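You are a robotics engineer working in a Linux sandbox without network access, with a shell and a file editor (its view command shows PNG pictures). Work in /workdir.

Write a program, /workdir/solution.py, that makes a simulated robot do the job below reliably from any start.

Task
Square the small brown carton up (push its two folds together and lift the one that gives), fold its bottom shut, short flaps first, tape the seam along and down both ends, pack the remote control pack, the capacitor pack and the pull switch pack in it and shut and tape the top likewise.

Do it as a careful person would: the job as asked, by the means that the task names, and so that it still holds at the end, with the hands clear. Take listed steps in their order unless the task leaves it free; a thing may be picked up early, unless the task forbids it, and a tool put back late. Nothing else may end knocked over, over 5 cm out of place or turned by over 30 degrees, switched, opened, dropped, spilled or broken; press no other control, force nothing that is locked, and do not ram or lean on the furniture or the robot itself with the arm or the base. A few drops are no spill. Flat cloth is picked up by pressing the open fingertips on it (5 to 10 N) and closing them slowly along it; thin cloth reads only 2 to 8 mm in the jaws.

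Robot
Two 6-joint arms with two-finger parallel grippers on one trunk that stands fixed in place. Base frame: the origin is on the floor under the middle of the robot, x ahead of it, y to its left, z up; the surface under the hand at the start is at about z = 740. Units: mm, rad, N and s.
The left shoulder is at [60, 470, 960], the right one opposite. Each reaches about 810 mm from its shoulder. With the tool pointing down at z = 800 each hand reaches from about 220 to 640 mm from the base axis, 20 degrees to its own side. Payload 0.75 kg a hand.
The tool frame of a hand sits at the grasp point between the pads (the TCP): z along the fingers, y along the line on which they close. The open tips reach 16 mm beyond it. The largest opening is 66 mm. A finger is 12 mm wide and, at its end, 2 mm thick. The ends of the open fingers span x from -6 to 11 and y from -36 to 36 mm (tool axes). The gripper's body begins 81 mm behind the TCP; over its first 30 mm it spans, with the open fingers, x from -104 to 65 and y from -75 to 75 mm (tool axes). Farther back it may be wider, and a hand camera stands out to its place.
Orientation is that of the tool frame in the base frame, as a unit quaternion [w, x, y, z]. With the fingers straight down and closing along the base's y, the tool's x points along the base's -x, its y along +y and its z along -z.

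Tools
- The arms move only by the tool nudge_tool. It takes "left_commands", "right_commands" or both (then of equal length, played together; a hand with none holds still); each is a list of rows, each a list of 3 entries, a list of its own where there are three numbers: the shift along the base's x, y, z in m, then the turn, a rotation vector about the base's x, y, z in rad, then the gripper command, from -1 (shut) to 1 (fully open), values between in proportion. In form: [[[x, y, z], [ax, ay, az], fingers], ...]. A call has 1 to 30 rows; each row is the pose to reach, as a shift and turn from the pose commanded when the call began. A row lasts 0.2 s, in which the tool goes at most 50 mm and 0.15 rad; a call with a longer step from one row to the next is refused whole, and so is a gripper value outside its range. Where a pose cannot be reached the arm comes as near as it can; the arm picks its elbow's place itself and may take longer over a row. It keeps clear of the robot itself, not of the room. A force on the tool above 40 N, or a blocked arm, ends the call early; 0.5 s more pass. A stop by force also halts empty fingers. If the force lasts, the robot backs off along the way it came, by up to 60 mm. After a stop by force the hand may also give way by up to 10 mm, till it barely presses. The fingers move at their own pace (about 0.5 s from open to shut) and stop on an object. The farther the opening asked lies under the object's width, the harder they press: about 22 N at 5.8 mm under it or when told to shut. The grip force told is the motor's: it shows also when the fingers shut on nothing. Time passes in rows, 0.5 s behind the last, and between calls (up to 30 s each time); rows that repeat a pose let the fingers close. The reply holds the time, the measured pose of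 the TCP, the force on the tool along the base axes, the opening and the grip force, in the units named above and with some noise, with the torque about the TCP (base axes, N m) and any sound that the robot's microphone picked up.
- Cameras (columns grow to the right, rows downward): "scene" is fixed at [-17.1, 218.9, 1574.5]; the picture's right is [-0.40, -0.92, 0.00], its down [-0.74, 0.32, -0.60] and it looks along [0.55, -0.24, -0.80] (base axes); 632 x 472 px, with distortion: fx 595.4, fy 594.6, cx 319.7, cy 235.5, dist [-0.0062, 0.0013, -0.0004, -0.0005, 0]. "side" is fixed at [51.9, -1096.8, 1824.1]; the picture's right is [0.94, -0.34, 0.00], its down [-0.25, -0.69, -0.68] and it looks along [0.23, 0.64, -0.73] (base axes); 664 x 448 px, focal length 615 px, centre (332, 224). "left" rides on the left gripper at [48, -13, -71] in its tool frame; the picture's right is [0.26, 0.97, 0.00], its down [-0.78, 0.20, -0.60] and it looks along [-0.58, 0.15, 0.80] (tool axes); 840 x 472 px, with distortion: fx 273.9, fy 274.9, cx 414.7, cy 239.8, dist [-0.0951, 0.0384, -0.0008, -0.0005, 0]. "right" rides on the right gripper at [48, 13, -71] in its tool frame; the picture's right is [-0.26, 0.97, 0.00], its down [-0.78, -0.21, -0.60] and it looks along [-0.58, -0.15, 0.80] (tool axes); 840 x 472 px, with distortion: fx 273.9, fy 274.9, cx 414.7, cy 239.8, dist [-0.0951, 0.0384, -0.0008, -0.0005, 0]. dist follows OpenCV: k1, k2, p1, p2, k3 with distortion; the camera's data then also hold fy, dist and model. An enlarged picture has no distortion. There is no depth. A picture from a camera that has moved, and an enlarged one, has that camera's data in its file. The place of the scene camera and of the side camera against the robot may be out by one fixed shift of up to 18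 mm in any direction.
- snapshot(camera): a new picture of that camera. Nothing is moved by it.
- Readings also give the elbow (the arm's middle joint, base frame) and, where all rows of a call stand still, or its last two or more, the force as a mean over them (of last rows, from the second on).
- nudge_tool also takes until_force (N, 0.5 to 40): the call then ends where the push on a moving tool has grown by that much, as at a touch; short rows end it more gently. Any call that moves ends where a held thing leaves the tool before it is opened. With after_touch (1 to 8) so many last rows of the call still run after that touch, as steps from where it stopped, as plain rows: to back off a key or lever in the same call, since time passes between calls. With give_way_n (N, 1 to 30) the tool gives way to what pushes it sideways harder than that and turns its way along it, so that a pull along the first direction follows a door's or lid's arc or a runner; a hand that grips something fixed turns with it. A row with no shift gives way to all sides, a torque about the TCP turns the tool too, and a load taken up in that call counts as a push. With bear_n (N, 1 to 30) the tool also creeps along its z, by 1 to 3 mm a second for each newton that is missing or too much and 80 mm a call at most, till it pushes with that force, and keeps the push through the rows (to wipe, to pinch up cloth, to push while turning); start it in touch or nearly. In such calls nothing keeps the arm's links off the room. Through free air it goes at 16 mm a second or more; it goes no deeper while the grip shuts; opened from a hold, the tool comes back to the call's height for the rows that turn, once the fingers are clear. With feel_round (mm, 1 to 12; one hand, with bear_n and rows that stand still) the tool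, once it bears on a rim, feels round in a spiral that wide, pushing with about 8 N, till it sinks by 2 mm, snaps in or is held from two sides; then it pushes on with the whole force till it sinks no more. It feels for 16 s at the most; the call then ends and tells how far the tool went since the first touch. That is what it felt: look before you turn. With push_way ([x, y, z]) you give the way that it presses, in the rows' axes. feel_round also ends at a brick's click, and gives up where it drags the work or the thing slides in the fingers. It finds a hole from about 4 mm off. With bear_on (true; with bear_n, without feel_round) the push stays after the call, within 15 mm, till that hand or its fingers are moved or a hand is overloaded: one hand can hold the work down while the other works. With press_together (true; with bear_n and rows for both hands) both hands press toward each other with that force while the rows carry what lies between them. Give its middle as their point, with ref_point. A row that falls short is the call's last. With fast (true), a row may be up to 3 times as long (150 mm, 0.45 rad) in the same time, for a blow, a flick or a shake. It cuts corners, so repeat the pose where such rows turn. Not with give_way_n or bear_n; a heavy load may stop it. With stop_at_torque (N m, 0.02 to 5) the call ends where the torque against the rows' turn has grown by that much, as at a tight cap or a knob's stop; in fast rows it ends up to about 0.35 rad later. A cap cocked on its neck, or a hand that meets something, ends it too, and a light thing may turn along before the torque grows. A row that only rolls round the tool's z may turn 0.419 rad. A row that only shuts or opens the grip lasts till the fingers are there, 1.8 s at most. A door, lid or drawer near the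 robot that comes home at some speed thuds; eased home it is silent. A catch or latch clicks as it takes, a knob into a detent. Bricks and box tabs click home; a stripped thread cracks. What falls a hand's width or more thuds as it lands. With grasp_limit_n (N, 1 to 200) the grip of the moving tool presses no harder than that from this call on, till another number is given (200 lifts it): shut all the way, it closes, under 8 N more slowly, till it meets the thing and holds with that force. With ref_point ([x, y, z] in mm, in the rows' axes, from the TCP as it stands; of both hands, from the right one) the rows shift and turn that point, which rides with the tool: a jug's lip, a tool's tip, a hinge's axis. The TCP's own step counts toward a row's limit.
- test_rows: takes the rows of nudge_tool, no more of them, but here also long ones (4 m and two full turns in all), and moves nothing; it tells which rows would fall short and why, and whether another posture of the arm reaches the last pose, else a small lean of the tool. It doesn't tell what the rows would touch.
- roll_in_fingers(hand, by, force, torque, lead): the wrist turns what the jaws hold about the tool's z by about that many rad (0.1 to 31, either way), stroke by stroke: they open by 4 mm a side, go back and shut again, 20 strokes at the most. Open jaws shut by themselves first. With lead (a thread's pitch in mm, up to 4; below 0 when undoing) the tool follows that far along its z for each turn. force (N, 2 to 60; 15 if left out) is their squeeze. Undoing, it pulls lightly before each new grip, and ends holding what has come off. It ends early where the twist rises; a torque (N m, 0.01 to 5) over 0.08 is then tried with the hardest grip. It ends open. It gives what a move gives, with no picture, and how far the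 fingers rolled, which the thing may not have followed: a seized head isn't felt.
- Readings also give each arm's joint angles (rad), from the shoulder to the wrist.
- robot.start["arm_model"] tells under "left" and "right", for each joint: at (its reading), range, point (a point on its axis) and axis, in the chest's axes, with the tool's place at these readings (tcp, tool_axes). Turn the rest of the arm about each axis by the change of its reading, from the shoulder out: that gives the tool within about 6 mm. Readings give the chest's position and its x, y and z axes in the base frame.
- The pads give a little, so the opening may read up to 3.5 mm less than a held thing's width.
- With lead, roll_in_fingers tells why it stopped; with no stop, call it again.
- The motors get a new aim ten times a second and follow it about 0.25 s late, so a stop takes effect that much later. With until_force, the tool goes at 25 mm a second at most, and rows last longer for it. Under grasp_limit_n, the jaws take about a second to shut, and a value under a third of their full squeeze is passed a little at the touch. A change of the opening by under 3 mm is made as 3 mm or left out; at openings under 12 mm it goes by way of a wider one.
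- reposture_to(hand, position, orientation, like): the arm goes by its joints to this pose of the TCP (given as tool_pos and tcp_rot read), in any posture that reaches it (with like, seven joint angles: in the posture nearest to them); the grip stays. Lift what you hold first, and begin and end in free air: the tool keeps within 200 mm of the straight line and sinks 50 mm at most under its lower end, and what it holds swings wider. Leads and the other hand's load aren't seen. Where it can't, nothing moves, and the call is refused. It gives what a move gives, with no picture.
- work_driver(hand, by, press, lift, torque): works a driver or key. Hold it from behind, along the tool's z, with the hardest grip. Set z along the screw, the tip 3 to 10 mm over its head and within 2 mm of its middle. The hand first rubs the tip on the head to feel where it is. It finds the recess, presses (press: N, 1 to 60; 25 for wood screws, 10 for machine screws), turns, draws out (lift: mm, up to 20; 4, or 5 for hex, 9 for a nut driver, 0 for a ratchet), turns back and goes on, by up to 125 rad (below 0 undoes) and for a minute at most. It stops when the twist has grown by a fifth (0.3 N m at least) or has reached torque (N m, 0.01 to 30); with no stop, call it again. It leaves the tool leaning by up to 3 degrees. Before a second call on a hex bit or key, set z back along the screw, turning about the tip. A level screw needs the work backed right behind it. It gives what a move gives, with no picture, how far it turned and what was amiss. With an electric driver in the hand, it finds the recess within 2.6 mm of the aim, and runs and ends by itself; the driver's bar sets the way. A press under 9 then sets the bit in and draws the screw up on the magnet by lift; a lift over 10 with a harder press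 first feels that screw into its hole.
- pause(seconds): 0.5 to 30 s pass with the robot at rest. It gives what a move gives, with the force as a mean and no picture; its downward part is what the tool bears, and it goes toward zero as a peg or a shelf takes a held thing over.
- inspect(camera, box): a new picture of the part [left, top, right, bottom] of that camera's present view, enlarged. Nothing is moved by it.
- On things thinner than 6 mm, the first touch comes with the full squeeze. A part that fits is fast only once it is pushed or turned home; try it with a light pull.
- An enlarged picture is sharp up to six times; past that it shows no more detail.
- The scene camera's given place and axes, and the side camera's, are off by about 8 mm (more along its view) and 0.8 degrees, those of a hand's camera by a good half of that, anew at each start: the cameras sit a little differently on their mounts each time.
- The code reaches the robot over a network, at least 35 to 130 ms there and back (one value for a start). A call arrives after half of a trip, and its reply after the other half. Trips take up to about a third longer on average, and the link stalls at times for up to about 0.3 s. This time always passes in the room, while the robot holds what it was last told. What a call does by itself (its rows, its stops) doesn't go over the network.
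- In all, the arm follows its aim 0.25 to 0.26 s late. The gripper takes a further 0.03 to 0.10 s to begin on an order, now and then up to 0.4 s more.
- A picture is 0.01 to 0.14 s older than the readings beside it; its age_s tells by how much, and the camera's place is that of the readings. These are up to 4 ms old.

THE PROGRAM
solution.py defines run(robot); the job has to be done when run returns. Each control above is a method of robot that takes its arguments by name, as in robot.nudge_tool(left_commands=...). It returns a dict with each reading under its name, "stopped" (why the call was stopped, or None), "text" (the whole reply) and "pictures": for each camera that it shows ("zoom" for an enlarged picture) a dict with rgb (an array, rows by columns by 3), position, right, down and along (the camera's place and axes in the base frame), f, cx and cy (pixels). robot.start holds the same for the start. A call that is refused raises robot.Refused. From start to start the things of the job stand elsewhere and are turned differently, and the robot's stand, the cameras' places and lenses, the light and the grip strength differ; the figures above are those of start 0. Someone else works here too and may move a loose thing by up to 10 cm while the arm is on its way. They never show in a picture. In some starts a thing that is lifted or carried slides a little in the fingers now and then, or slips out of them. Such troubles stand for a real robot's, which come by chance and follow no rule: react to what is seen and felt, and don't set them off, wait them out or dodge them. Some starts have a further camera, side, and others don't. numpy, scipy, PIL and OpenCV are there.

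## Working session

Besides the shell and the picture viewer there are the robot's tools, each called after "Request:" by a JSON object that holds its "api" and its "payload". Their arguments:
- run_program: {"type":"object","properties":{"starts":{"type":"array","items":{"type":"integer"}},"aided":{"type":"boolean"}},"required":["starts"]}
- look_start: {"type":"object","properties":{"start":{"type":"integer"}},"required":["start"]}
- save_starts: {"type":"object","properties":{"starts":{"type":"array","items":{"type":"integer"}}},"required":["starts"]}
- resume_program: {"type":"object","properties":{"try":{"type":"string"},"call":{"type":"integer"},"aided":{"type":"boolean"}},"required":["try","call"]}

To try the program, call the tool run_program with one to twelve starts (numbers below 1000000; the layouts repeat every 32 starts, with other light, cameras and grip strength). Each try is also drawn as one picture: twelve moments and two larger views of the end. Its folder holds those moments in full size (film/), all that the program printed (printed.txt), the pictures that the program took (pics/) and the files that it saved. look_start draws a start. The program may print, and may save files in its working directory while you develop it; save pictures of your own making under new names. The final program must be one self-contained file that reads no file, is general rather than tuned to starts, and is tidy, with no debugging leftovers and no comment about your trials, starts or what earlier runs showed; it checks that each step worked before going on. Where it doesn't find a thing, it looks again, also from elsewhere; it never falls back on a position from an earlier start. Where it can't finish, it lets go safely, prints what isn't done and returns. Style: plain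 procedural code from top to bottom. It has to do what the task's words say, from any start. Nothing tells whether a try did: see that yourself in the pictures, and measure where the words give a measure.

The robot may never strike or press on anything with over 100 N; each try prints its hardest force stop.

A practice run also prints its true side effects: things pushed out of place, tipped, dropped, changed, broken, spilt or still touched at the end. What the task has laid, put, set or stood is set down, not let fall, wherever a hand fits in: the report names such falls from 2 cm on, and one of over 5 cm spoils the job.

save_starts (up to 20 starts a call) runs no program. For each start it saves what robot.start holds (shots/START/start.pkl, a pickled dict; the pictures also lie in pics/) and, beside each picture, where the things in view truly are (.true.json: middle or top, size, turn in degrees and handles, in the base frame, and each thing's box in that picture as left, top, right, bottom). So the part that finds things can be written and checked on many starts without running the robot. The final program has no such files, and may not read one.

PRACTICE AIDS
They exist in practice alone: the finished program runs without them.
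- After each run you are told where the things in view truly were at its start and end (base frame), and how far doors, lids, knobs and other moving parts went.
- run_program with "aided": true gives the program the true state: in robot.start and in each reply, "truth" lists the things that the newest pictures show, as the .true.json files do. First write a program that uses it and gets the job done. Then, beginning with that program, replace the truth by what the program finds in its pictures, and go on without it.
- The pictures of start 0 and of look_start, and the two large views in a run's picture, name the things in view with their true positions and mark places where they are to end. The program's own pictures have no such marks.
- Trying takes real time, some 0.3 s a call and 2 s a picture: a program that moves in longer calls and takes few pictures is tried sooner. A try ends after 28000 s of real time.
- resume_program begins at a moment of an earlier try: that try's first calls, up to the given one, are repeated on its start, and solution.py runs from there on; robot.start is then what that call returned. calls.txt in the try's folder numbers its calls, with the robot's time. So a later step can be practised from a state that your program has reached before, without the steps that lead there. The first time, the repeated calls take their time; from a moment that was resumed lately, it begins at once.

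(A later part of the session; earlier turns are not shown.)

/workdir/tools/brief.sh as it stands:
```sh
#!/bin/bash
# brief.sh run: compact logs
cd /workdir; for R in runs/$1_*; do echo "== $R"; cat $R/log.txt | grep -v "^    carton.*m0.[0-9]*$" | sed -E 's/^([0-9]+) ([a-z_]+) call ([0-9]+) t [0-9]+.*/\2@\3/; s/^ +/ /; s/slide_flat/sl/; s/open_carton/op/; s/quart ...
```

Request:
{"api": "run_program", "payload": {"starts": [33,35,39,45,55,52], "aided": true}}

```text
start 33: the program ran to its end; ended at 1315 s after 685 calls; force stops 0; side effects: remote control pack was let fall 2 cm into its place; picture: runs/086_start33/film.png
truly, at the start (base frame, mm): small brown carton middle [330.0, 6.0, 742.0], turned -69.0 degrees; remote control pack middle [558.0, -69.0, 755.0], turned -88.0 degrees; small brown carton inside top [288.0, -11.0, 818.0], turned -69.0 degrees; capacitor pack middle [568.0, -230.0, 759.0], turned -74.0 degrees; pull switch pack middle [455.0, -309.0, 757.0], turned -99.0 degrees; small brown carton left wall middle [317.0, 38.0, 748.0], turned to 2.0 degrees (shut 90.0, open 0.0); small brown carton left top flap middle [396.0, 69.0, 748.0], turned to 0.0 degrees (shut 90.0, open 0.0); small brown carton front top flap middle [412.0, 38.0, 742.0], turned to 0.0 degrees (shut 90.0, open 0.0); small brown carton left bottom flap middle [238.0, 7.0, 748.0], turned to 0.0 degrees (shut 90.0, open 0.0); small brown carton front bottom flap middle [247.0, -27.0, 742.0], turned to 0.0 degrees (shut 90.0, open 0.0); small brown carton back wall middle [385.0, -134.0, 751.0], turned to 178.0 degrees (shut 90.0, open 0.0); small brown carton back top flap middle [467.0, -101.0, 751.0], turned to 0.0 degrees (shut 90.0,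 open 0.0); small brown carton back bottom flap middle [302.0, -166.0, 751.0], turned to 0.0 degrees (shut 90.0, open 0.0); small brown carton right wall middle [397.0, -167.0, 744.0], turned to 2.0 degrees (shut 90.0, open 0.0); small brown carton right top flap middle [476.0, -136.0, 744.0], turned to -0.0 degrees (shut 90.0, open 0.0); red tape gun middle [406.0, 301.0, 769.0], turned 13.0 degrees
truly, at the end (base frame, mm): small brown carton middle [413.0, -54.0, 792.0], turned -137.0 degrees; remote control pack middle [401.0, -4.0, 762.0], turned -137.0 degrees; capacitor pack middle [382.0, 68.0, 766.0], turned -136.0 degrees; pull switch pack middle [310.0, 8.0, 764.0], turned -137.0 degrees; red tape gun middle [405.0, 301.0, 769.0], turned 13.0 degrees; small brown carton right top flap middle [305.0, -48.0, 839.0], turned to 90.0 degrees (shut 90.0, open 0.0); small brown carton left top flap middle [414.0, 51.0, 839.0], turned to 90.0 degrees (shut 90.0, open 0.0); small brown carton right wall middle [277.0, -75.0, 792.0], turned to 88.7 degrees (shut 90.0, open 0.0); small brown carton back top flap middle [332.0, 28.0, 843.0], turned to 90.3 degrees (shut 90.0, open 0.0); small brown carton front top flap middle [387.0, -26.0, 843.0], turned to 90.3 degrees (shut 90.0, open 0.0); small brown carton left wall middle [441.0, 77.0, 792.0], turned to 88.7 degrees (shut 90.0, open 0.0); small brown carton back wall middle [306.0, 56.0, 792.0], turned to 91.3 degrees (shut 90.0, open 0.0); small brown carton left bottom flap middle [414.0, 51.0, 745.0], turned to 89.7 degrees (shut 90.0, open 0.0); small brown carton back bottom flap middle [332.0, 28.0, 742.0], turned to 90.0 degrees (shut 90.0, open 0.0); small brown carton front bottom flap middle [387.0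, -26.0, 742.0], turned to 90.0 degrees (shut 90.0, open 0.0); blue plug middle [604.0, -508.0, 746.0], turned 179.0 degrees
truly, parts that move: small brown carton left wall turns from 90 (shut) to 0 (open) degrees: 2 at the start, 2 to 135 on the way, 88.7 at the end; small brown carton left top flap turns from 90 (shut) to 0 (open) degrees: 0 at the start, -6.6 to 134.4 on the way, 90 at the end; small brown carton front top flap turns from 90 (shut) to 0 (open) degrees: 0 at the start, -134.3 to 90.3 on the way, 90.3 at the end; small brown carton left bottom flap turns from 90 (shut) to 0 (open) degrees: 0 at the start, -0.6 to 141.3 on the way, 89.7 at the end; small brown carton front bottom flap turns from 90 (shut) to 0 (open) degrees: 0 at the start, 0 to 90.3 on the way, 90 at the end; small brown carton back wall turns from 90 (shut) to 0 (open) degrees: 178 at the start, 45 to 178 on the way, 91.3 at the end; small brown carton back top flap turns from 90 (shut) to 0 (open) degrees: 0 at the start, -128.5 to 90.4 on the way, 90.3 at the end; small brown carton back bottom flap turns from 90 (shut) to 0 (open) degrees: 0 at the start, 0 to 90.3 on the way, 90 at the end

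start 35: the program ran to its end; ended at 1084 s after 563 calls; force stops 0; side effects: remote control pack was let fall 2 cm into its place; picture: runs/086_start35/film.png
truly, at the start (base frame, mm): small brown carton middle [393.0, 56.0, 742.0], turned -94.0 degrees; remote control pack middle [608.0, -100.0, 755.0], turned -98.0 degrees; small brown carton inside top [348.0, 59.0, 818.0], turned -94.0 degrees; capacitor pack middle [630.0, -277.0, 759.0], turned -101.0 degrees; pull switch pack middle [512.0, -262.0, 757.0], turned -91.0 degrees; small brown carton left bottom flap middle [310.0, 97.0, 748.0], turned to 0.0 degrees (shut 90.0, open 0.0); small brown carton left wall middle [395.0, 91.0, 748.0], turned to 2.0 degrees (shut 90.0, open 0.0); small brown carton front bottom flap middle [304.0, 62.0, 742.0], turned to 0.0 degrees (shut 90.0, open 0.0); small brown carton left top flap middle [480.0, 85.0, 748.0], turned to 0.0 degrees (shut 90.0, open 0.0); small brown carton back bottom flap middle [294.0, -88.0, 751.0], turned to 0.0 degrees (shut 90.0, open 0.0); small brown carton back wall middle [382.0, -94.0, 751.0], turned to 178.0 degrees (shut 90.0, open 0.0); small brown carton front top flap middle [481.0, 50.0, 742.0], turned to 0.0 degrees (shut 90.0, open 0.0); small brown carton back top flap middle [471.0, -100.0, 751.0], turned to 0.0 degrees (shut 90.0, open 0.0); red tape gun middle [453.0, 317.0, 769.0], turned -1.0 degrees
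truly, at the end (base frame, mm): small brown carton middle [410.0, -53.0, 792.0], turned -136.0 degrees; remote control pack middle [395.0, -7.0, 762.0], turned -130.0 degrees; small brown carton inside top [357.0, 3.0, 748.0], turned -136.0 degrees; capacitor pack middle [374.0, 62.0, 766.0], turned -136.0 degrees; pull switch pack middle [307.0, 7.0, 764.0], turned -136.0 degrees; red tape gun middle [449.0, 316.0, 769.0], turned -1.0 degrees; small brown carton right top flap middle [303.0, -49.0, 839.0], turned to 90.0 degrees (shut 90.0, open 0.0); small brown carton left top flap middle [410.0, 52.0, 839.0], turned to 90.0 degrees (shut 90.0, open 0.0); small brown carton right wall middle [275.0, -75.0, 792.0], turned to 89.0 degrees (shut 90.0, open 0.0); small brown carton back top flap middle [329.0, 29.0, 843.0], turned to 90.2 degrees (shut 90.0, open 0.0); small brown carton left wall middle [437.0, 79.0, 792.0], turned to 89.0 degrees (shut 90.0, open 0.0); small brown carton front top flap middle [384.0, -25.0, 843.0], turned to 90.3 degrees (shut 90.0, open 0.0); small brown carton back wall middle [303.0, 57.0, 792.0], turned to 91.0 degrees (shut 90.0, open 0.0); small brown carton left bottom flap middle [410.0, 52.0, 745.0], turned to 89.7 degrees (shut 90.0, open 0.0); small brown carton back bottom flap middle [329.0, 29.0, 742.0], turned to 90.0 degrees (shut 90.0, open 0.0); small brown carton front bottom flap middle [384.0, -25.0, 742.0], turned to 90.0 degrees (shut 90.0, open 0.0)
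truly, parts that move: small brown carton left bottom flap turns from 90 (shut) to 0 (open) degrees: 0 at the start, -0.4 to 140.4 on the way, 89.7 at the end; small brown carton left wall turns from 90 (shut) to 0 (open) degrees: 2 at the start, 2 to 135 on the way, 89 at the end; small brown carton front bottom flap turns from 90 (shut) to 0 (open) degrees: 0 at the start, 0 to 90.4 on the way, 90 at the end; small brown carton left top flap turns from 90 (shut) to 0 (open) degrees: 0 at the start, -3.4 to 134.4 on the way, 90 at the end; small brown carton back bottom flap turns from 90 (shut) to 0 (open) degrees: 0 at the start, 0 to 90.4 on the way, 90 at the end; small brown carton back wall turns from 90 (shut) to 0 (open) degrees: 178 at the start, 45 to 178 on the way, 91 at the end; small brown carton front top flap turns from 90 (shut) to 0 (open) degrees: 0 at the start, -136.7 to 90.4 on the way, 90.3 at the end; small brown carton back top flap turns from 90 (shut) to 0 (open) degrees: 0 at the start, -128 to 90.5 on the way, 90.2 at the end

start 39: the program ran to its end; ended at 945 s after 500 calls; force stops 0; side effects: none; picture: runs/086_start39/film.png
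truly, at the start (base frame, mm): small brown carton middle [332.0, 122.0, 742.0], turned -79.0 degrees; remote control pack middle [564.0, 16.0, 755.0], turned -88.0 degrees; small brown carton inside top [288.0, 114.0, 818.0], turned -79.0 degrees; capacitor pack middle [598.0, -169.0, 759.0], turned -100.0 degrees; pull switch pack middle [490.0, -164.0, 757.0], turned -102.0 degrees; small brown carton right wall middle [366.0, -60.0, 744.0], turned to 2.0 degrees (shut 90.0, open 0.0); small brown carton right bottom flap middle [283.0, -75.0, 744.0], turned to -0.0 degrees (shut 90.0, open 0.0); small brown carton back wall middle [360.0, -25.0, 751.0], turned to 178.0 degrees (shut 90.0, open 0.0); small brown carton back bottom flap middle [272.0, -41.0, 751.0], turned to 0.0 degrees (shut 90.0, open 0.0); small brown carton left wall middle [326.0, 157.0, 748.0], turned to 2.0 degrees (shut 90.0, open 0.0); small brown carton left bottom flap middle [242.0, 141.0, 748.0], turned to 0.0 degrees (shut 90.0, open 0.0); small brown carton right top flap middle [450.0, -44.0, 744.0], turned to -0.0 degrees (shut 90.0, open 0.0); small brown carton back top flap middle [447.0, -9.0, 751.0], turned to 0.0 degrees (shut 90.0, open 0.0); small brown carton left top flap middle [409.0, 172.0, 748.0], turned to 0.0 degrees (shut 90.0, open 0.0); small brown carton front bottom flap middle [245.0, 106.0, 742.0], turned to 0.0 degrees (shut 90.0, open 0.0); small brown carton front top flap middle [419.0, 138.0, 742.0], turned to 0.0 degrees (shut 90.0, open 0.0)
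truly, at the end (base frame, mm): small brown carton middle [409.0, -53.0, 792.0], turned -136.0 degrees; remote control pack middle [360.0, -33.0, 762.0], turned -142.0 degrees; small brown carton inside top [355.0, 2.0, 748.0], turned -136.0 degrees; capacitor pack middle [371.0, 63.0, 766.0], turned -132.0 degrees; pull switch pack middle [298.0, 1.0, 764.0], turned -136.0 degrees; red tape gun middle [428.0, 409.0, 769.0], turned 17.0 degrees; small brown carton right top flap middle [301.0, -49.0, 839.0], turned to 90.0 degrees (shut 90.0, open 0.0); small brown carton left top flap middle [407.0, 53.0, 839.0], turned to 90.0 degrees (shut 90.0, open 0.0); small brown carton right wall middle [274.0, -76.0, 792.0], turned to 89.1 degrees (shut 90.0, open 0.0); small brown carton front top flap middle [382.0, -25.0, 843.0], turned to 90.3 degrees (shut 90.0, open 0.0); small brown carton back top flap middle [326.0, 28.0, 843.0], turned to 90.3 degrees (shut 90.0, open 0.0); small brown carton left wall middle [434.0, 80.0, 792.0], turned to 89.1 degrees (shut 90.0, open 0.0); small brown carton back wall middle [300.0, 56.0, 792.0], turned to 90.9 degrees (shut 90.0, open 0.0); blue plug middle [604.0, -408.0, 746.0], turned 179.0 degrees; small brown carton left bottom flap middle [407.0, 53.0, 745.0], turned to 89.7 degrees (shut 90.0, open 0.0); small brown carton front bottom flap middle [382.0, -25.0, 742.0], turned to 90.0 degrees (shut 90.0, open 0.0)
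truly, parts that move: small brown carton right wall turns from 90 (shut) to 0 (open) degrees: 2 at the start, 2 to 135 on the way, 89.1 at the end; small brown carton right bottom flap turns from 90 (shut) to 0 (open) degrees: -0 at the start, -1.1 to 140.9 on the way, 89.7 at the end; small brown carton back wall turns from 90 (shut) to 0 (open) degrees: 178 at the start, 45 to 178 on the way, 90.9 at the end; small brown carton back bottom flap turns from 90 (shut) to 0 (open) degrees: 0 at the start, 0 to 90.4 on the way, 90 at the end; small brown carton left wall turns from 90 (shut) to 0 (open) degrees: 2 at the start, 2 to 135 on the way, 89.1 at the end; small brown carton left bottom flap turns from 90 (shut) to 0 (open) degrees: 0 at the start, -1.4 to 141.3 on the way, 89.7 at the end; small brown carton right top flap turns from 90 (shut) to 0 (open) degrees: -0 at the start, -3.7 to 138.7 on the way, 90 at the end; small brown carton back top flap turns from 90 (shut) to 0 (open) degrees: 0 at the start, -129.9 to 90.4 on the way, 90.3 at the end

start 45: the program ran to its end; ended at 1290 s after 673 calls; force stops 0; side effects: none; picture: runs/086_start45/film.png
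truly, at the start (base frame, mm): small brown carton middle [429.0, 34.0, 742.0], turned -107.0 degrees; remote control pack middle [582.0, -145.0, 755.0], turned -66.0 degrees; small brown carton inside top [387.0, 47.0, 818.0], turned -107.0 degrees; capacitor pack middle [600.0, -298.0, 759.0], turned -84.0 degrees; pull switch pack middle [522.0, -299.0, 757.0], turned -90.0 degrees; small brown carton left bottom flap middle [358.0, 92.0, 748.0], turned to 0.0 degrees (shut 90.0, open 0.0); small brown carton front bottom flap middle [344.0, 60.0, 742.0], turned to 0.0 degrees (shut 90.0, open 0.0); small brown carton left wall middle [440.0, 68.0, 748.0], turned to 2.0 degrees (shut 90.0, open 0.0); small brown carton back wall middle [385.0, -109.0, 751.0], turned to 178.0 degrees (shut 90.0, open 0.0); red tape gun middle [418.0, 262.0, 769.0], turned 5.0 degrees; small brown carton back top flap middle [470.0, -135.0, 751.0], turned to 0.0 degrees (shut 90.0, open 0.0); small brown carton back bottom flap middle [300.0, -83.0, 751.0], turned to 0.0 degrees (shut 90.0, open 0.0); small brown carton left top flap middle [521.0, 43.0, 748.0], turned to 0.0 degrees (shut 90.0, open 0.0); small brown carton front top flap middle [514.0, 8.0, 742.0], turned to 0.0 degrees (shut 90.0, open 0.0)
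truly, at the end (base frame, mm): small brown carton middle [404.0, -60.0, 792.0], turned -138.0 degrees; remote control pack middle [393.0, -10.0, 762.0], turned -139.0 degrees; small brown carton inside top [353.0, -3.0, 748.0], turned -138.0 degrees; capacitor pack middle [375.0, 61.0, 766.0], turned -135.0 degrees; pull switch pack middle [303.0, 5.0, 764.0], turned -137.0 degrees; red tape gun middle [417.0, 261.0, 769.0], turned 4.0 degrees; small brown carton right top flap middle [297.0, -52.0, 839.0], turned to 90.0 degrees (shut 90.0, open 0.0); small brown carton left top flap middle [407.0, 46.0, 839.0], turned to 90.0 degrees (shut 90.0, open 0.0); small brown carton back top flap middle [326.0, 25.0, 843.0], turned to 90.3 degrees (shut 90.0, open 0.0); small brown carton right wall middle [269.0, -78.0, 792.0], turned to 89.2 degrees (shut 90.0, open 0.0); small brown carton front top flap middle [379.0, -31.0, 843.0], turned to 90.3 degrees (shut 90.0, open 0.0); small brown carton left wall middle [435.0, 71.0, 792.0], turned to 89.2 degrees (shut 90.0, open 0.0); small brown carton back wall middle [300.0, 53.0, 792.0], turned to 90.8 degrees (shut 90.0, open 0.0); small brown carton left bottom flap middle [407.0, 46.0, 745.0], turned to 89.7 degrees (shut 90.0, open 0.0); small brown carton back bottom flap middle [326.0, 25.0, 742.0], turned to 90.0 degrees (shut 90.0, open 0.0); small brown carton front bottom flap middle [379.0, -31.0, 742.0], turned to 90.0 degrees (shut 90.0, open 0.0)
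truly, parts that move: small brown carton left bottom flap turns from 90 (shut) to 0 (open) degrees: 0 at the start, 0 to 141.3 on the way, 89.7 at the end; small brown carton front bottom flap turns from 90 (shut) to 0 (open) degrees: 0 at the start, 0 to 90.4 on the way, 90 at the end; small brown carton left wall turns from 90 (shut) to 0 (open) degrees: 2 at the start, 2 to 135 on the way, 89.2 at the end; small brown carton back wall turns from 90 (shut) to 0 (open) degrees: 178 at the start, 45 to 178 on the way, 90.8 at the end; small brown carton back top flap turns from 90 (shut) to 0 (open) degrees: 0 at the start, -129.8 to 90.4 on the way, 90.3 at the end; small brown carton back bottom flap turns from 90 (shut) to 0 (open) degrees: 0 at the start, 0 to 90.4 on the way, 90 at the end; small brown carton left top flap turns from 90 (shut) to 0 (open) degrees: 0 at the start, -0.4 to 134.4 on the way, 90 at the end; small brown carton front top flap turns from 90 (shut) to 0 (open) degrees: 0 at the start, -134.6 to 90.3 on the way, 90.3 at the end

start 55: the program ran to its end; ended at 888 s after 454 calls; force stops 0; side effects: remote control pack was let fall 2 cm into its place; picture: runs/086_start55/film.png
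truly, at the start (base frame, mm): small brown carton middle [420.0, 36.0, 742.0], turned -103.0 degrees; remote control pack middle [575.0, -154.0, 755.0], turned -91.0 degrees; small brown carton inside top [377.0, 46.0, 818.0], turned -103.0 degrees; capacitor pack middle [573.0, -318.0, 759.0], turned -89.0 degrees; pull switch pack middle [469.0, -361.0, 757.0], turned -107.0 degrees; small brown carton left bottom flap middle [346.0, 90.0, 748.0], turned to 0.0 degrees (shut 90.0, open 0.0); small brown carton front bottom flap middle [334.0, 56.0, 742.0], turned to 0.0 degrees (shut 90.0, open 0.0); small brown carton left wall middle [429.0, 70.0, 748.0], turned to 2.0 degrees (shut 90.0, open 0.0); red tape gun middle [435.0, 244.0, 769.0], turned -2.0 degrees; small brown carton left top flap middle [511.0, 50.0, 748.0], turned to 0.0 degrees (shut 90.0, open 0.0); small brown carton back bottom flap middle [299.0, -89.0, 751.0], turned to 0.0 degrees (shut 90.0, open 0.0); small brown carton front top flap middle [507.0, 15.0, 742.0], turned to 0.0 degrees (shut 90.0, open 0.0); small brown carton back wall middle [386.0, -110.0, 751.0], turned to 178.0 degrees (shut 90.0, open 0.0); small brown carton right bottom flap middle [295.0, -125.0, 744.0], turned to -0.0 degrees (shut 90.0, open 0.0); small brown carton right wall middle [378.0, -144.0, 744.0], turned to 2.0 degrees (shut 90.0, open 0.0); small brown carton back top flap middle [472.0, -131.0, 751.0], turned to 0.0 degrees (shut 90.0, open 0.0)
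truly, at the end (base frame, mm): small brown carton middle [404.0, -59.0, 792.0], turned -138.0 degrees; remote control pack middle [392.0, -9.0, 762.0], turned -139.0 degrees; small brown carton inside top [352.0, -2.0, 748.0], turned -138.0 degrees; capacitor pack middle [373.0, 61.0, 766.0], turned -135.0 degrees; pull switch pack middle [303.0, 4.0, 764.0], turned -137.0 degrees; red tape gun middle [434.0, 244.0, 769.0], turned -2.0 degrees; small brown carton right top flap middle [297.0, -52.0, 839.0], turned to 90.0 degrees (shut 90.0, open 0.0); small brown carton left top flap middle [406.0, 47.0, 839.0], turned to 90.0 degrees (shut 90.0, open 0.0); small brown carton back top flap middle [325.0, 25.0, 843.0], turned to 90.3 degrees (shut 90.0, open 0.0); small brown carton front top flap middle [378.0, -30.0, 843.0], turned to 90.3 degrees (shut 90.0, open 0.0); small brown carton right wall middle [269.0, -77.0, 792.0], turned to 89.1 degrees (shut 90.0, open 0.0); small brown carton left wall middle [434.0, 73.0, 792.0], turned to 89.1 degrees (shut 90.0, open 0.0); small brown carton back wall middle [299.0, 54.0, 792.0], turned to 90.9 degrees (shut 90.0, open 0.0); small brown carton right bottom flap middle [297.0, -52.0, 745.0], turned to 89.7 degrees (shut 90.0, open 0.0); small brown carton left bottom flap middle [406.0, 47.0, 745.0], turned to 89.7 degrees (shut 90.0, open 0.0); small brown carton back bottom flap middle [325.0, 25.0, 742.0], turned to 90.0 degrees (shut 90.0, open 0.0)
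truly, parts that move: small brown carton left bottom flap turns from 90 (shut) to 0 (open) degrees: 0 at the start, 0 to 140.9 on the way, 89.7 at the end; small brown carton front bottom flap turns from 90 (shut) to 0 (open) degrees: 0 at the start, 0 to 90.4 on the way, 90 at the end; small brown carton left wall turns from 90 (shut) to 0 (open) degrees: 2 at the start, 2 to 135 on the way, 89.1 at the end; small brown carton left top flap turns from 90 (shut) to 0 (open) degrees: 0 at the start, -4.5 to 134.5 on the way, 90 at the end; small brown carton back bottom flap turns from 90 (shut) to 0 (open) degrees: 0 at the start, 0 to 90.3 on the way, 90 at the end; small brown carton front top flap turns from 90 (shut) to 0 (open) degrees: 0 at the start, -134.8 to 90.3 on the way, 90.3 at the end; small brown carton back wall turns from 90 (shut) to 0 (open) degrees: 178 at the start, 45 to 178 on the way, 90.9 at the end; small brown carton right bottom flap turns from 90 (shut) to 0 (open) degrees: -0 at the start, -4.5 to 140.7 on the way, 89.7 at the end

start 52: the program ran to its end; ended at 1946 s after 953 calls; force stops 0; side effects: none; picture: runs/086_start52/film.png
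truly, at the start (base frame, mm): small brown carton middle [428.0, 215.0, 742.0], turned -90.0 degrees; remote control pack middle [623.0, 60.0, 755.0], turned -91.0 degrees; small brown carton inside top [383.0, 215.0, 818.0], turned -90.0 degrees; capacitor pack middle [623.0, -115.0, 759.0], turned -88.0 degrees; pull switch pack middle [533.0, -125.0, 757.0], turned -91.0 degrees; red tape gun middle [468.0, 455.0, 769.0], turned 10.0 degrees; small brown carton left wall middle [428.0, 250.0, 748.0], turned to 2.0 degrees (shut 90.0, open 0.0); small brown carton left top flap middle [513.0, 250.0, 748.0], turned to 0.0 degrees (shut 90.0, open 0.0); small brown carton left bottom flap middle [343.0, 250.0, 748.0], turned to 0.0 degrees (shut 90.0, open 0.0); small brown carton front top flap middle [517.0, 215.0, 742.0], turned to 0.0 degrees (shut 90.0, open 0.0); small brown carton front bottom flap middle [339.0, 215.0, 742.0], turned to 0.0 degrees (shut 90.0, open 0.0); small brown carton back wall middle [428.0, 65.0, 751.0], turned to 178.0 degrees (shut 90.0, open 0.0); small brown carton back top flap middle [517.0, 65.0, 751.0], turned to 0.0 degrees (shut 90.0, open 0.0); small brown carton back bottom flap middle [339.0, 65.0, 751.0], turned to 0.0 degrees (shut 90.0, open 0.0); small brown carton right wall middle [428.0, 30.0, 744.0], turned to 2.0 degrees (shut 90.0, open 0.0); carton leaflet middle [788.0, 160.0, 873.0], turned -90.0 degrees
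truly, at the end (base frame, mm): small brown carton middle [415.0, -52.0, 792.0], turned -135.0 degrees; remote control pack middle [374.0, -37.0, 762.0], turned -132.0 degrees; small brown carton inside top [361.0, 2.0, 748.0], turned -135.0 degrees; capacitor pack middle [374.0, 60.0, 766.0], turned -128.0 degrees; pull switch pack middle [303.0, -2.0, 764.0], turned -132.0 degrees; small brown carton right top flap middle [308.0, -50.0, 839.0], turned to 90.0 degrees (shut 90.0, open 0.0); red tape gun middle [461.0, 451.0, 769.0], turned 10.0 degrees; small brown carton right wall middle [281.0, -78.0, 792.0], turned to 88.9 degrees (shut 90.0, open 0.0); small brown carton left top flap middle [413.0, 53.0, 839.0], turned to 90.0 degrees (shut 90.0, open 0.0); small brown carton front top flap middle [388.0, -25.0, 843.0], turned to 90.3 degrees (shut 90.0, open 0.0); small brown carton back top flap middle [332.0, 28.0, 843.0], turned to 90.3 degrees (shut 90.0, open 0.0); small brown carton left wall middle [439.0, 81.0, 792.0], turned to 88.9 degrees (shut 90.0, open 0.0); small brown carton back wall middle [305.0, 55.0, 792.0], turned to 91.1 degrees (shut 90.0, open 0.0); small brown carton left bottom flap middle [413.0, 53.0, 745.0], turned to 89.7 degrees (shut 90.0, open 0.0); small brown carton front bottom flap middle [388.0, -25.0, 742.0], turned to 90.0 degrees (shut 90.0, open 0.0); small brown carton back bottom flap middle [332.0, 28.0, 742.0], turned to 90.0 degrees (shut 90.0, open 0.0)
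truly, parts that move: small brown carton left wall turns from 90 (shut) to 0 (open) degrees: 2 at the start, 2 to 135 on the way, 88.9 at the end; small brown carton left top flap turns from 90 (shut) to 0 (open) degrees: 0 at the start, -2.9 to 134.5 on the way, 90 at the end; small brown carton left bottom flap turns from 90 (shut) to 0 (open) degrees: 0 at the start, -2.7 to 141.4 on the way, 89.7 at the end; small brown carton front top flap turns from 90 (shut) to 0 (open) degrees: 0 at the start, -133.3 to 90.4 on the way, 90.3 at the end; small brown carton front bottom flap turns from 90 (shut) to 0 (open) degrees: 0 at the start, 0 to 90.3 on the way, 90 at the end; small brown carton back wall turns from 90 (shut) to 0 (open) degrees: 178 at the start, 45 to 178 on the way, 91.1 at the end; small brown carton back top flap turns from 90 (shut) to 0 (open) degrees: 0 at the start, -131.4 to 90.4 on the way, 90.3 at the end; small brown carton back bottom flap turns from 90 (shut) to 0 (open) degrees: 0 at the start, 0 to 90.3 on the way, 90 at the end
```

```bash
cd /workdir; ls; tools/brief.sh 086 | head -150
```

```text
__pycache__
dev
pics
runs
shots
solution.py
src
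src_079
start0
tools
view
== runs/086_start33
survey [355 -63 113] gauge [-2.0 1.5 1.7] edge 189 [-7 0 0 0] [0 5 0 0] [9 4 3 0] [6 2 -2 0] sl@38 op@53 q@74 drag@91 sh@108 lo@124 tk@137  gun 49 [-50 -17 -12] off [0 7 3] tp@153  gun 49 [-52 -17 -11] off [3 5 2] pb@178  seam 11  end + ..............  end - ############.. lo@196 tk@209  gun 48 [-50 -17 -11] off [-1 6 3] tp@225  gun 49 [-52 -17 -12] off [4 7 3] pb@248  seam 11  end + ############..  end - ############.. shove@266 q@274 q@290 drag@307 sp@324 drag@340 pack@357  in carton True [23 -33 -30] pack@379  in carton True [60 28 -26] pack@402  in carton True [-33 32 -28] drag@422 drag@439 sh@456 lo@473 tk@487  gun 49 [-53 -17 -13] off [1 6 -8] tp@502  gun 47 [-54 -17 -13] off [4 6 0] pb@525  seam 11  end + .........#####  end - ############## lo@543 tk@556  gun 48 [-50 -17 -11] off [0 8 0] tp@572  gun 49 [-52 -17 -11] off [4 6 4] pb@595  seam 11  end + ........######  end - ############## lo@613 tk@626  gun 49 [-52 -17 -12] off [0 6 -1] tp@641  gun 48 [-53 -17 -12] off [4 5 0] pb@665  seam 11  end + ##############  end - ############## END call 685 t 1315 real 1775 

== runs/086_start35
survey [386 -19 86] gauge [-1.3 0.5 -0.1] edge 237 [0 -1 1 0] [0 1 -1 0] [3 -2 -1 0] [0 -1 0 0] sl@38 op@53 op@75 q@95 drag@112 sh@129 lo@146 tk@159  gun 45 [-48 -17 -13] off [-2 0 6] tp@176  gun 47 [-50 -17 -13] off [0 -1 -3] pb@201  seam 11  end + ###########...  end - ############.. shove@219 q@227 q@243 drag@260 sp@278 drag@294 pack@311  in carton True [21 -29 -30] pack@332  in carton True [54 30 -26] pack@355  in carton True [-31 34 -28] drag@377 sh@394 lo@411 tk@425  gun 45 [-48 -17 -14] off [-3 2 10] tp@442  gun 48 [-52 -17 -12] off [3 1 0] pb@468  seam 11  end + ........######  end - ############## lo@486 tk@499  gun 44 [-48 -17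 -14] off [-2 2 7] tp@516  gun 47 [-52 -17 -12] off [3 -1 -7] pb@542  seam 11  end + ##############  end - ############## END call 563 t 1084 real 1426 

== runs/086_start39
survey [348 48 100] gauge [1.8 -0.8 -0.5] edge 192 [6 0 1 0] [1 -1 -1 0] [1 -3 0 0] [-2 -1 -1 0] sl@38 op@53 op@75  carton [377 -30 89 92 -5 0 0 9] m0.84 | off [-4 -1 0 0 -5 0 0 9] dz 0 q@95 drag@112 sh@130 lo@147 tk@160  gun 49 [-52 -17 -13] off [5 -3 -1] tp@175  gun 48 [-52 -17 -14] off [0 -2 4] pb@200  seam 11  end + ########......  end - ############.. shove@218 q@227 q@244 drag@261 sp@279 drag@295 pack@313  in carton True [-20 -25 -30] pack@335  in carton True [55 34 -26] pack@358 pack@367  in carton True [-38 37 -28] drag@389 sh@407 lo@424 tk@438  gun 46 [-49 -17 -12] off [3 -1 9] tp@455  gun 46 [-50 -17 -13] off [0 -1 12] pb@480  seam 11  end + ########.....#  end - ############## END call 500 t 945 real 1183 

== runs/086_start45
survey [410 -34 73] gauge [2.6 3.0 0.6] edge 195 [-1 0 0 0] [2 2 1 0] [4 5 2 0] [5 2 -1 0] sl@38 op@53 q@75 drag@93 sh@111 lo@128 tk@141  gun 48 [-56 -17 -15] off [2 1 -8] tp@156  gun 48 [-59 -17 -13] off [2 1 -3] pb@182  poor look [329 14 40 91 82 90 84 90] 0.58  seam 11  end + ####..........  end - ###########... lo@204 tk@217  gun 45 [-54 -17 -15] off [0 2 2] tp@232  gun 47 [-55 -17 -14] off [1 1 2] pb@259  carton [330 15 40 92 81 90 82 90] m0.63 | off [1 -2 0 1 -10 -1 -8 0] dz 0  seam 11  end + ####..........  end - ############.. lo@277 tk@290  gun 47 [-52 -17 -14] off [0 1 0] tp@306  gun 48 [-53 -17 -13] off [1 1 1] pb@332  poor look [331 14 40 91 82 90 84 90] 0.57  seam 11  end + ########......  end - ###########... shove@354  carton [346 -91 91 91 82 90 81 90] m0.79 | off [1 -1 0 0 -9 0 -10 0] dz 0 q@362 q@379 drag@396 sp@414 pack@430  in carton True [21 -27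 -30] pack@452  in carton True [57 36 -26] pack@473  in carton True [-33 40 -28] drag@494 sh@511 lo@528 tk@542  gun 47 [-55 -17 -15] off [0 -1 -2] tp@557  gun 48 [-56 -17 -14] off [2 -1 -6] pb@582  seam 11  end + ............##  end - ############## lo@600 tk@613  gun 47 [-55 -17 -15] off [1 -1 -2] tp@628  gun 47 [-55 -17 -14] off [1 0 2] pb@652  seam 11  end + ##############  end - ############## END call 672 t 1290 real 1738 

== runs/086_start52
survey [430 140 90] gauge [1.9 0.2 0.2] edge 240 [-2 1 1 0] [1 3 -1 0] [2 1 -1 0] [2 0 -1 0] sl@38 op@53 q@75 drag@92 sh@110 lo@127 tk@140  gun 47 [-53 -17 -15] off [0 4 -6] tp@157  gun 46 [-53 -17 -15] off [-1 2 5] pb@181  seam 9  end + ..............  end - ###########... lo@199 tk@212  gun 47 [-51 -17 -15] off [1 3 -3] tp@228  gun 46 [-52 -17 -14] off [-1 0 3] pb@252  seam 9  end + ..............  end - ############.. lo@270 tk@283  gun 48 [-50 -17 -13] off [1 3 -9] tp@300  gun 46 [-50 -17 -15] off [-2 0 4] pb@324  seam 9  end + .......#####..  end - ###########... lo@342 tk@355  gun 48 [-51 -17 -12] off [1 1 -7] tp@371  gun 46 [-51 -17 -12] off [-1 1 0] pb@397  seam 9  end + ###########...  end - ###########... shove@415 q@423 q@440 sp@457 drag@473 pack@491  in carton True [-15 -34 -30] pack@512  in carton True [53 34 -26] pack@534  in carton True [-41 36 -28] drag@554 sh@572 lo@589 tk@603  gun 47 [-51 -17 -14] off [0 3 1] tp@618  gun 46 [-51 -17 -15] off [-1 2 7] pb@642  seam 10  end + ........######  end - ############## lo@660 tk@673  gun 48 [-51 -17 -12] off [1 3 -3] tp@689  gun 46 [-50 -17 -13] off [-2 0 2] pb@713  seam 10  end + ........######  end - ############## lo@731 tk@744  gun 47 [-52 -17 -15] off [1 2 0] tp@759  gun 46 [-52 -17 -14] off [-1 1 5] pb@785  seam 11  end + .......#######  end - ############## lo@803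 tk@816  gun 47 [-53 -17 -15] off [1 2 -3] tp@832  gun 46 [-53 -17 -14] off [-1 2 4] pb@859  seam 11  end + ........######  end - ############## lo@877 tk@890  gun 46 [-48 -17 -14] off [-1 3 4] tp@907  gun 46 [-49 -17 -13] off [-2 1 5] pb@933  seam 11  end + ##############  end - ############## END call 953 t 1946 real 2737 

== runs/086_start55
survey [405 -35 77] gauge [1.5 1.6 0.8] edge 192 [-3 0 1 0] [3 2 0 0] [6 0 -2 0] [4 1 -1 0] sl@38 op@53 q@75 drag@91 sh@109 lo@126 tk@139  gun 48 [-52 -17 -14] off [-1 0 -1] tp@155  gun 46 [-54 -17 -15] off [1 3 6] pb@181  seam 11  end + #######.......  end - ############.. shove@199 q@207 q@223 drag@240 sp@257 pack@273  in carton True [24 -30 -30] pack@295 pack@305  in carton True [58 34 -26] pack@327  in carton True [-32 36 -28] drag@346 sh@363 lo@380 tk@394  gun 48 [-52 -17 -15] off [-1 0 -2] tp@410  gun 46 [-53 -17 -16] off [1 0 0] pb@434  seam 11  end + #######.....##  end - ############## END call 454 t 888 real 1125 
```

```bash
cd /workdir; wc src/p*.py; cat tools/brief.sh tools/tr.sh tools/b.sh; cat src/dev0.py src/dev1.py
```

```text
  345  1791 12679 src/p1_base.py
  488  3492 25583 src/p2_vision.py
  390  2772 19544 src/p3_steps.py
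  414  2620 19022 src/p4_tape.py
  137   565  5113 src/p5_job.py
 1774 11240 81941 total
#!/bin/bash
# brief.sh run: compact logs
cd /workdir; for R in runs/$1_*; do echo "== $R"; cat $R/log.txt | grep -v "^    carton.*m0.[0-9]*$" | sed -E 's/^([0-9]+) ([a-z_]+) call ([0-9]+) t [0-9]+.*/\2@\3/; s/^ +/ /; s/slide_flat/sl/; s/open_carton/op/; s/quarter_turn/q/; s/fold_short_flaps/sh/; s/fold_long_flaps/lo/; s/take_gun/tk/; s/run_tape/tp/; s/put_gun_back/pb/; s/spread_long_flaps/sp/' | tr '\n' ' ' | cut -c1-${W:-1800}; echo; done
#!/bin/bash
# tr.sh rundir [pattern] : compact taping trace
cd /workdir; grep -E "end [+-]|seam|True|False|STOP|While|Stopped|Error" runs/$1*/log.txt | cut -c1-160 | tr '\n' ';'; echo; grep -E "${2:-tape_far}" runs/$1*/trace.txt | sed -E 's/^([0-9]+) [0-9]+ [a-z_]+/\1 /; s/ c\[[^]]*\] z[0-9]+//; s/ r\[[^]]*\] F\[[^]]*\] w[0-9]+//; s/ l\[[^]]*\]//' | cut -c1-130
#!/bin/bash
# b.sh files... : dev build = src/p*.py + dev0 + files
cd /workdir; cat src/p[0-9]_*.py src/dev0.py "$@" > solution.py; python3 -m py_compile solution.py && echo ok
# ---- dev hooks (not in the final program)
import builtins, pickle, time, copy
LOG = open('log.txt', 'w')
def print(*a, **k): builtins.print(' '.join(str(x) for x in a).replace(', ', ' '), file=LOG, flush=True)
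DEV = dict(n=0, T={}, seen=[], pics=[], clock=0, t0=time.time())
def _short(n): return n.replace('small brown carton', 'c').replace(' flap', '')
def _truth(r):
    if 'truth' in r:
        for t in r['truth']: DEV['T'][_short(t['name'])] = t
        DEV['seen'] = [_short(t['name']) for t in r['truth']]
    if 'clock' in r: DEV['clock'] = r['clock']
_call = call
def call(name, **k):
    r = _call(name, **k); DEV['n'] += 1; _truth(r)
    if r.get('stopped'): print('   STOP', DEV['n'], str(r['stopped'])[:100])
    for l in r['text'].split('\n'):
        if l.startswith('heard') and l.replace('rip', '').replace('snap', '').strip(', ') != 'heard:': print('   ', DEV['n'], l)
    if name in ('snapshot', 'inspect'):
        pic = next(iter(r['pictures'].values()))
        DEV['pics'].append(dict(n=DEV['n'], cam=k['camera'], meta={a: b for a, b in pic.items() if a != 'rgb'}, arms=copy.deepcopy(ARM), T=dict(DEV['T']), seen=DEV['seen'], tag=DEV.get('tag'), step=DEV.get('step'), gauge=DEV.get('gauge'), state=copy.deepcopy({a: b for a, b in STATE.items() if a not in ('robot', 'views', 'troubles')})))
    return r
def dump(): pickle.dump(DEV['pics'], open('pics.pkl', 'wb'))
def mark(name):
    pickle.dump((ARM, {k: v for k, v in STATE.items() if k != 'robot'}, {k: v for k, v in DEV.items() if k != 'pics'}), open(name + '.pkl', 'wb')); dump()
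    print('MARK', name, 'call', DEV['n'], 't', round(DEV['clock']), 'real', round(time.time() - DEV['t0']))
def resume(robot, f):
    a, s, d = pickle.load(open('/workdir/runs/' + f, 'rb'))
    for h in HANDS: ARM[h].update(a[h])
    STATE.update(s, robot=robot); DEV.update(d, t0=time.time())
    if 'left_tool_pos' in robot.start: take_readings(robot.start)
def f0(v): return np.round(np.asarray(v, float)).astype(int).tolist()
def f1(v): return np.round(np.asarray(v, float), 1).tolist()
# ---- dev: truth logs, marks at each step, truth as a fallback for vision
def _c(n): return V(*DEV['T'][n]['centre'])
def true_carton(T=None, seen=None, gauge=None):
    T = T or DEV['T']; c = lambda n: V(*T[n]['centre'])
    try: a, b, f, k = c('c left wall'), c('c right wall'), c('c'), c('c back wall')
    except KeyError: return None
    mid = (a + b + f + k) / 4; t = a - b; t *= np.sign(t[1] + .3*t[0]); yaw = np.degrees(np.arctan2(t[1], t[0])); v = k - f
    w = V(*T['c left wall']['axis']); standing = abs(w[2]) > .7
    if standing: sq = (np.degrees(np.arctan2(v[1], v[0])) - yaw) % 180
    else: sq = np.degrees(np.arctan2(abs(v[2]), -np.sign(v[2]) * v @ unit(t)))
    if not standing and abs(v[2]) < 20: sq = T['c left wall']['now']
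    up = Z if standing else -np.cross(unit(t), Z); ends = {}
    for e in ('top', 'bottom'):
        fl = {n: T[n] for n in T if n.startswith('c ') and n.endswith(e)}
        ends[bool((np.mean([V(*x['pivot']) for x in fl.values()], 0) - mid) @ up > 0)] = fl
    if len(ends) < 2: return None
    other = np.mean([x['now'] for x in ends[False].values()])
    m = carton_at(*mid[:2], yaw, sq, (0,)*4, standing, 90 if other > 45 else 0); hinge = m['shape'][0][0::3]
    flaps = [0]*4
    for n, x in ends[True].items(): flaps[norm(hinge - c({'left': 'c left wall', 'right': 'c right wall', 'front': 'c', 'back': 'c back wall'}[n.split()[1]]), axis=1).argmin()] = x['now']
    g = DEV.get('gauge', O) if gauge is None else gauge
    out = carton_like(m, np.r_[mid[:2] + g[:2], yaw + g[2], sq, flaps]); out['dz'] = mid[2] - m['middle'][2]; out['other'] = [round(x['now']) for x in ends[False].values()]
    return out
def true_thing(name):
    t = DEV['T'].get('red tape gun' if name == GUN else name)
    return None if t is None else np.r_[V(*t['centre'][:2], t['yaw']) + DEV.get('gauge', O), 0]
def true_gun():
    t = DEV['T']['red tape gun']; s = ARM['left']; c = V(*t['centre']); d = V(*t['handles'][0]) - c
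    R0 = s['R'] @ gun_in_hand(40, O)[1]
    def res(w):
        R = rotvec(w) @ R0
        return np.r_[R @ V(-93.6, -16.5, 0) - d, 2*(np.degrees(np.arccos(np.clip(R[2, 2], -1, 1))) - t['tilt']), 80*np.cross(R[:, 0], heading(t['yaw']))[2], .5*w]
    R = rotvec(least_squares(res, V(.01, .01, .01)).x) @ R0
    return s['R'].T @ (c + DEV.get('gauge', O) * (1, 1, 0) - s['p']), s['R'].T @ R
def gun_words(m, g): return 'beta %.0f pry %.1f lean %.1f tcp %s roller %s' % (np.degrees(np.arctan2(g[2, 0], -g[2, 2])), np.degrees(np.arcsin(g[1, 0])), np.degrees(np.arcsin(g[1, 2])), f1(-g.T @ m), f0(m + g @ ROLLER))
_survey = survey
def survey():
    ok = _survey()
    if ok and DEV['T']:
        t = true_carton(gauge=O) or STATE['carton']; DEV['gauge'] = STATE['carton']['fit'][:3] - t['fit'][:3]
        print('survey', f0(STATE['carton']['fit'][:3]), 'gauge', f1(DEV['gauge']), 'edge', STATE['edge'], *[f0(wrap(p - true_thing(n), 180)) for n, p in STATE['things'].items() if true_thing(n) is not None])
    return ok
_see_carton, _fit_carton = see_carton, fit_carton
TRUST = False
def fit_carton(views, guesses):
    c, met = _fit_carton(views, guesses); DEV['met'] = met
    if met <= .6: print('    poor look', f0(c['fit']), round(met, 2))
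    return c, met
def see_carton(hands=HANDS):
    new = bool(STATE['guesses']); DEV['tag'] = 'carton'; c = _see_carton(hands); DEV['tag'] = None
    if new:
        t = true_carton() if DEV['T'] else None
        print('    carton', f0(c['fit']), 'm%.2f' % DEV['met'], *(['| off', f0(c['fit'] - t['fit']), 'dz', round(t['dz'])] if t and (np.any(np.abs(c['fit'] - t['fit']) > V(5, 5, 3, 4, 9, 9, 9, 9)) or abs(t['dz']) > 4) else []))
    return c
_see_gun = see_gun_in_hand
def see_gun_in_hand():
    DEV['tag'] = 'gun'; _see_gun(); DEV['tag'] = None
    m, g = STATE['gun']; t = true_gun() if 'red tape gun' in DEV['seen'] else None
    print('    gun', round(np.degrees(np.arctan2(g[2, 0], -g[2, 2]))), f0(-g.T @ m), *(['off', f0((m + g @ ROLLER - t[0] - t[1] @ ROLLER) @ g)] if t else []))
_taped_points = taped_points
def taped_points(views, carton, points):
    r = _taped_points(views, carton, points)
    if len(points) > 5: print('    seam', r.sum())
    else: print('    end', '+-'[int((points[0] - carton['middle']) @ carton['along'] < 0)], ''.join('.#'[int(x)] for x in _taped_points(views, carton, points[0] + (7 - np.arange(14) * 5)[:, None] * Z)))
    return r
_shows_pack = shows_pack
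def shows_pack(view, carton, name):
    r = _shows_pack(view, carton, name); t = DEV['T'].get(name)
    print('    in carton', r, *([f0((V(*t['centre']) - carton['middle']) @ rz(carton['yaw']))] if t else [])); return r
TRACE = open('trace.txt', 'w'); _call1 = call
def call(name, **k):
    import sys
    r = _call1(name, **k); f = sys._getframe(1); where = ''
    while f and not where:
        if f.f_code.co_name == DEV.get('step') or f.f_code.co_name.startswith('tape_'): where = '%s+%d' % (f.f_code.co_name[:12], f.f_lineno - f.f_code.co_firstlineno)
        f = f.f_back
    if where and name != 'snapshot':
        t = true_carton() if DEV['T'] else None; s = '%d %d %s' % (DEV['n'], DEV['clock'], where)
        for h in HANDS:
            if h + '_commands' in k or k.get('hand') == h or name == 'pause': s += ' %s%s F%s w%.0f' % (h[0], f0(ARM[h]['p']), f0(ARM[h]['force']), ARM[h]['opening'])
        if t: s += ' c%s z%d' % (f0(t['fit']), round(t['middle'][2] + t['dz']))
        if 'gun' in STATE and 'red tape gun' in DEV['seen'] and t:
            m, g = true_gun(); s += ' rol%s b%.0f' % (f0((ARM['left']['p'] + ARM['left']['R'] @ (m + g @ ROLLER) - t['middle']) @ rz(t['yaw'])), np.degrees(np.arctan2(g[2, 0], -g[2, 2])))
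            P = lambda p, R: f0((p + R @ ARM['left']['push_at'] - t['middle']) @ rz(t['yaw']))
            s += ' pry%.1f mod%s aim%s' % (np.degrees(np.arcsin(g[1, 0])), P(ARM['left']['p'], ARM['left']['R']), P(ARM['left']['aim_p'], ARM['left']['aim_R']))
        if DEV.get('step') == 'fetch_gun' and 'red tape gun' in DEV['seen']: g = DEV['T']['red tape gun']; s += ' GUN%s y%d t%d' % (f0(g['centre']), g['yaw'], g['tilt'])
        s += ' '.join(l[6:] for l in r['text'].split('\n') if l.startswith('heard'))
        builtins.print(s.replace(', ', ' '), file=TRACE, flush=True)
    return r
def _wrap(name):
    f = globals()[name]
    def g(*a, **k):
        DEV['k'] = DEV.get('k', 0) + 1; n = '%02d' % DEV['k']
        pickle.dump((ARM, {k: v for k, v in STATE.items() if k not in ('robot', 'troubles')}, {k: v for k, v in DEV.items() if k != 'pics'}), open(n + '.pkl', 'wb'))
        print(n, name, 'call', DEV['n'], 't', round(DEV['clock']), *[f0(x) if isinstance(x, np.ndarray) else x for x in a if isinstance(x, (np.ndarray, str, int))])
        DEV['step'] = name
        try: return f(*a, **k)
        finally: dump()
    globals()[name] = g
for _n in 'slide_flat open_carton quarter_turn shove drag fold_short_flaps spread_long_flaps fold_long_flaps take_gun run_tape put_gun_back fetch_gun pack back_off'.split(): _wrap(_n)
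_run = run
def run_from(robot, f, first, last=6, before=None):
    resume(robot, f); STATE['troubles'] = RuntimeError, robot.Refused; DEV['k'] -= 1
    try:
        if before: before()
        for what, step in JOB[first:last]: step()
    except STATE['troubles'] as e: print('Stopped:', e); back_off()
    for h in HANDS: park(h)
def run(robot):
    import traceback
    try: main(robot)
    except Exception: print(traceback.format_exc())
    print('END call', DEV['n'], 't', round(DEV['clock']), 'real', round(time.time() - DEV['t0'])); dump()
def main(robot): _run(robot)
```

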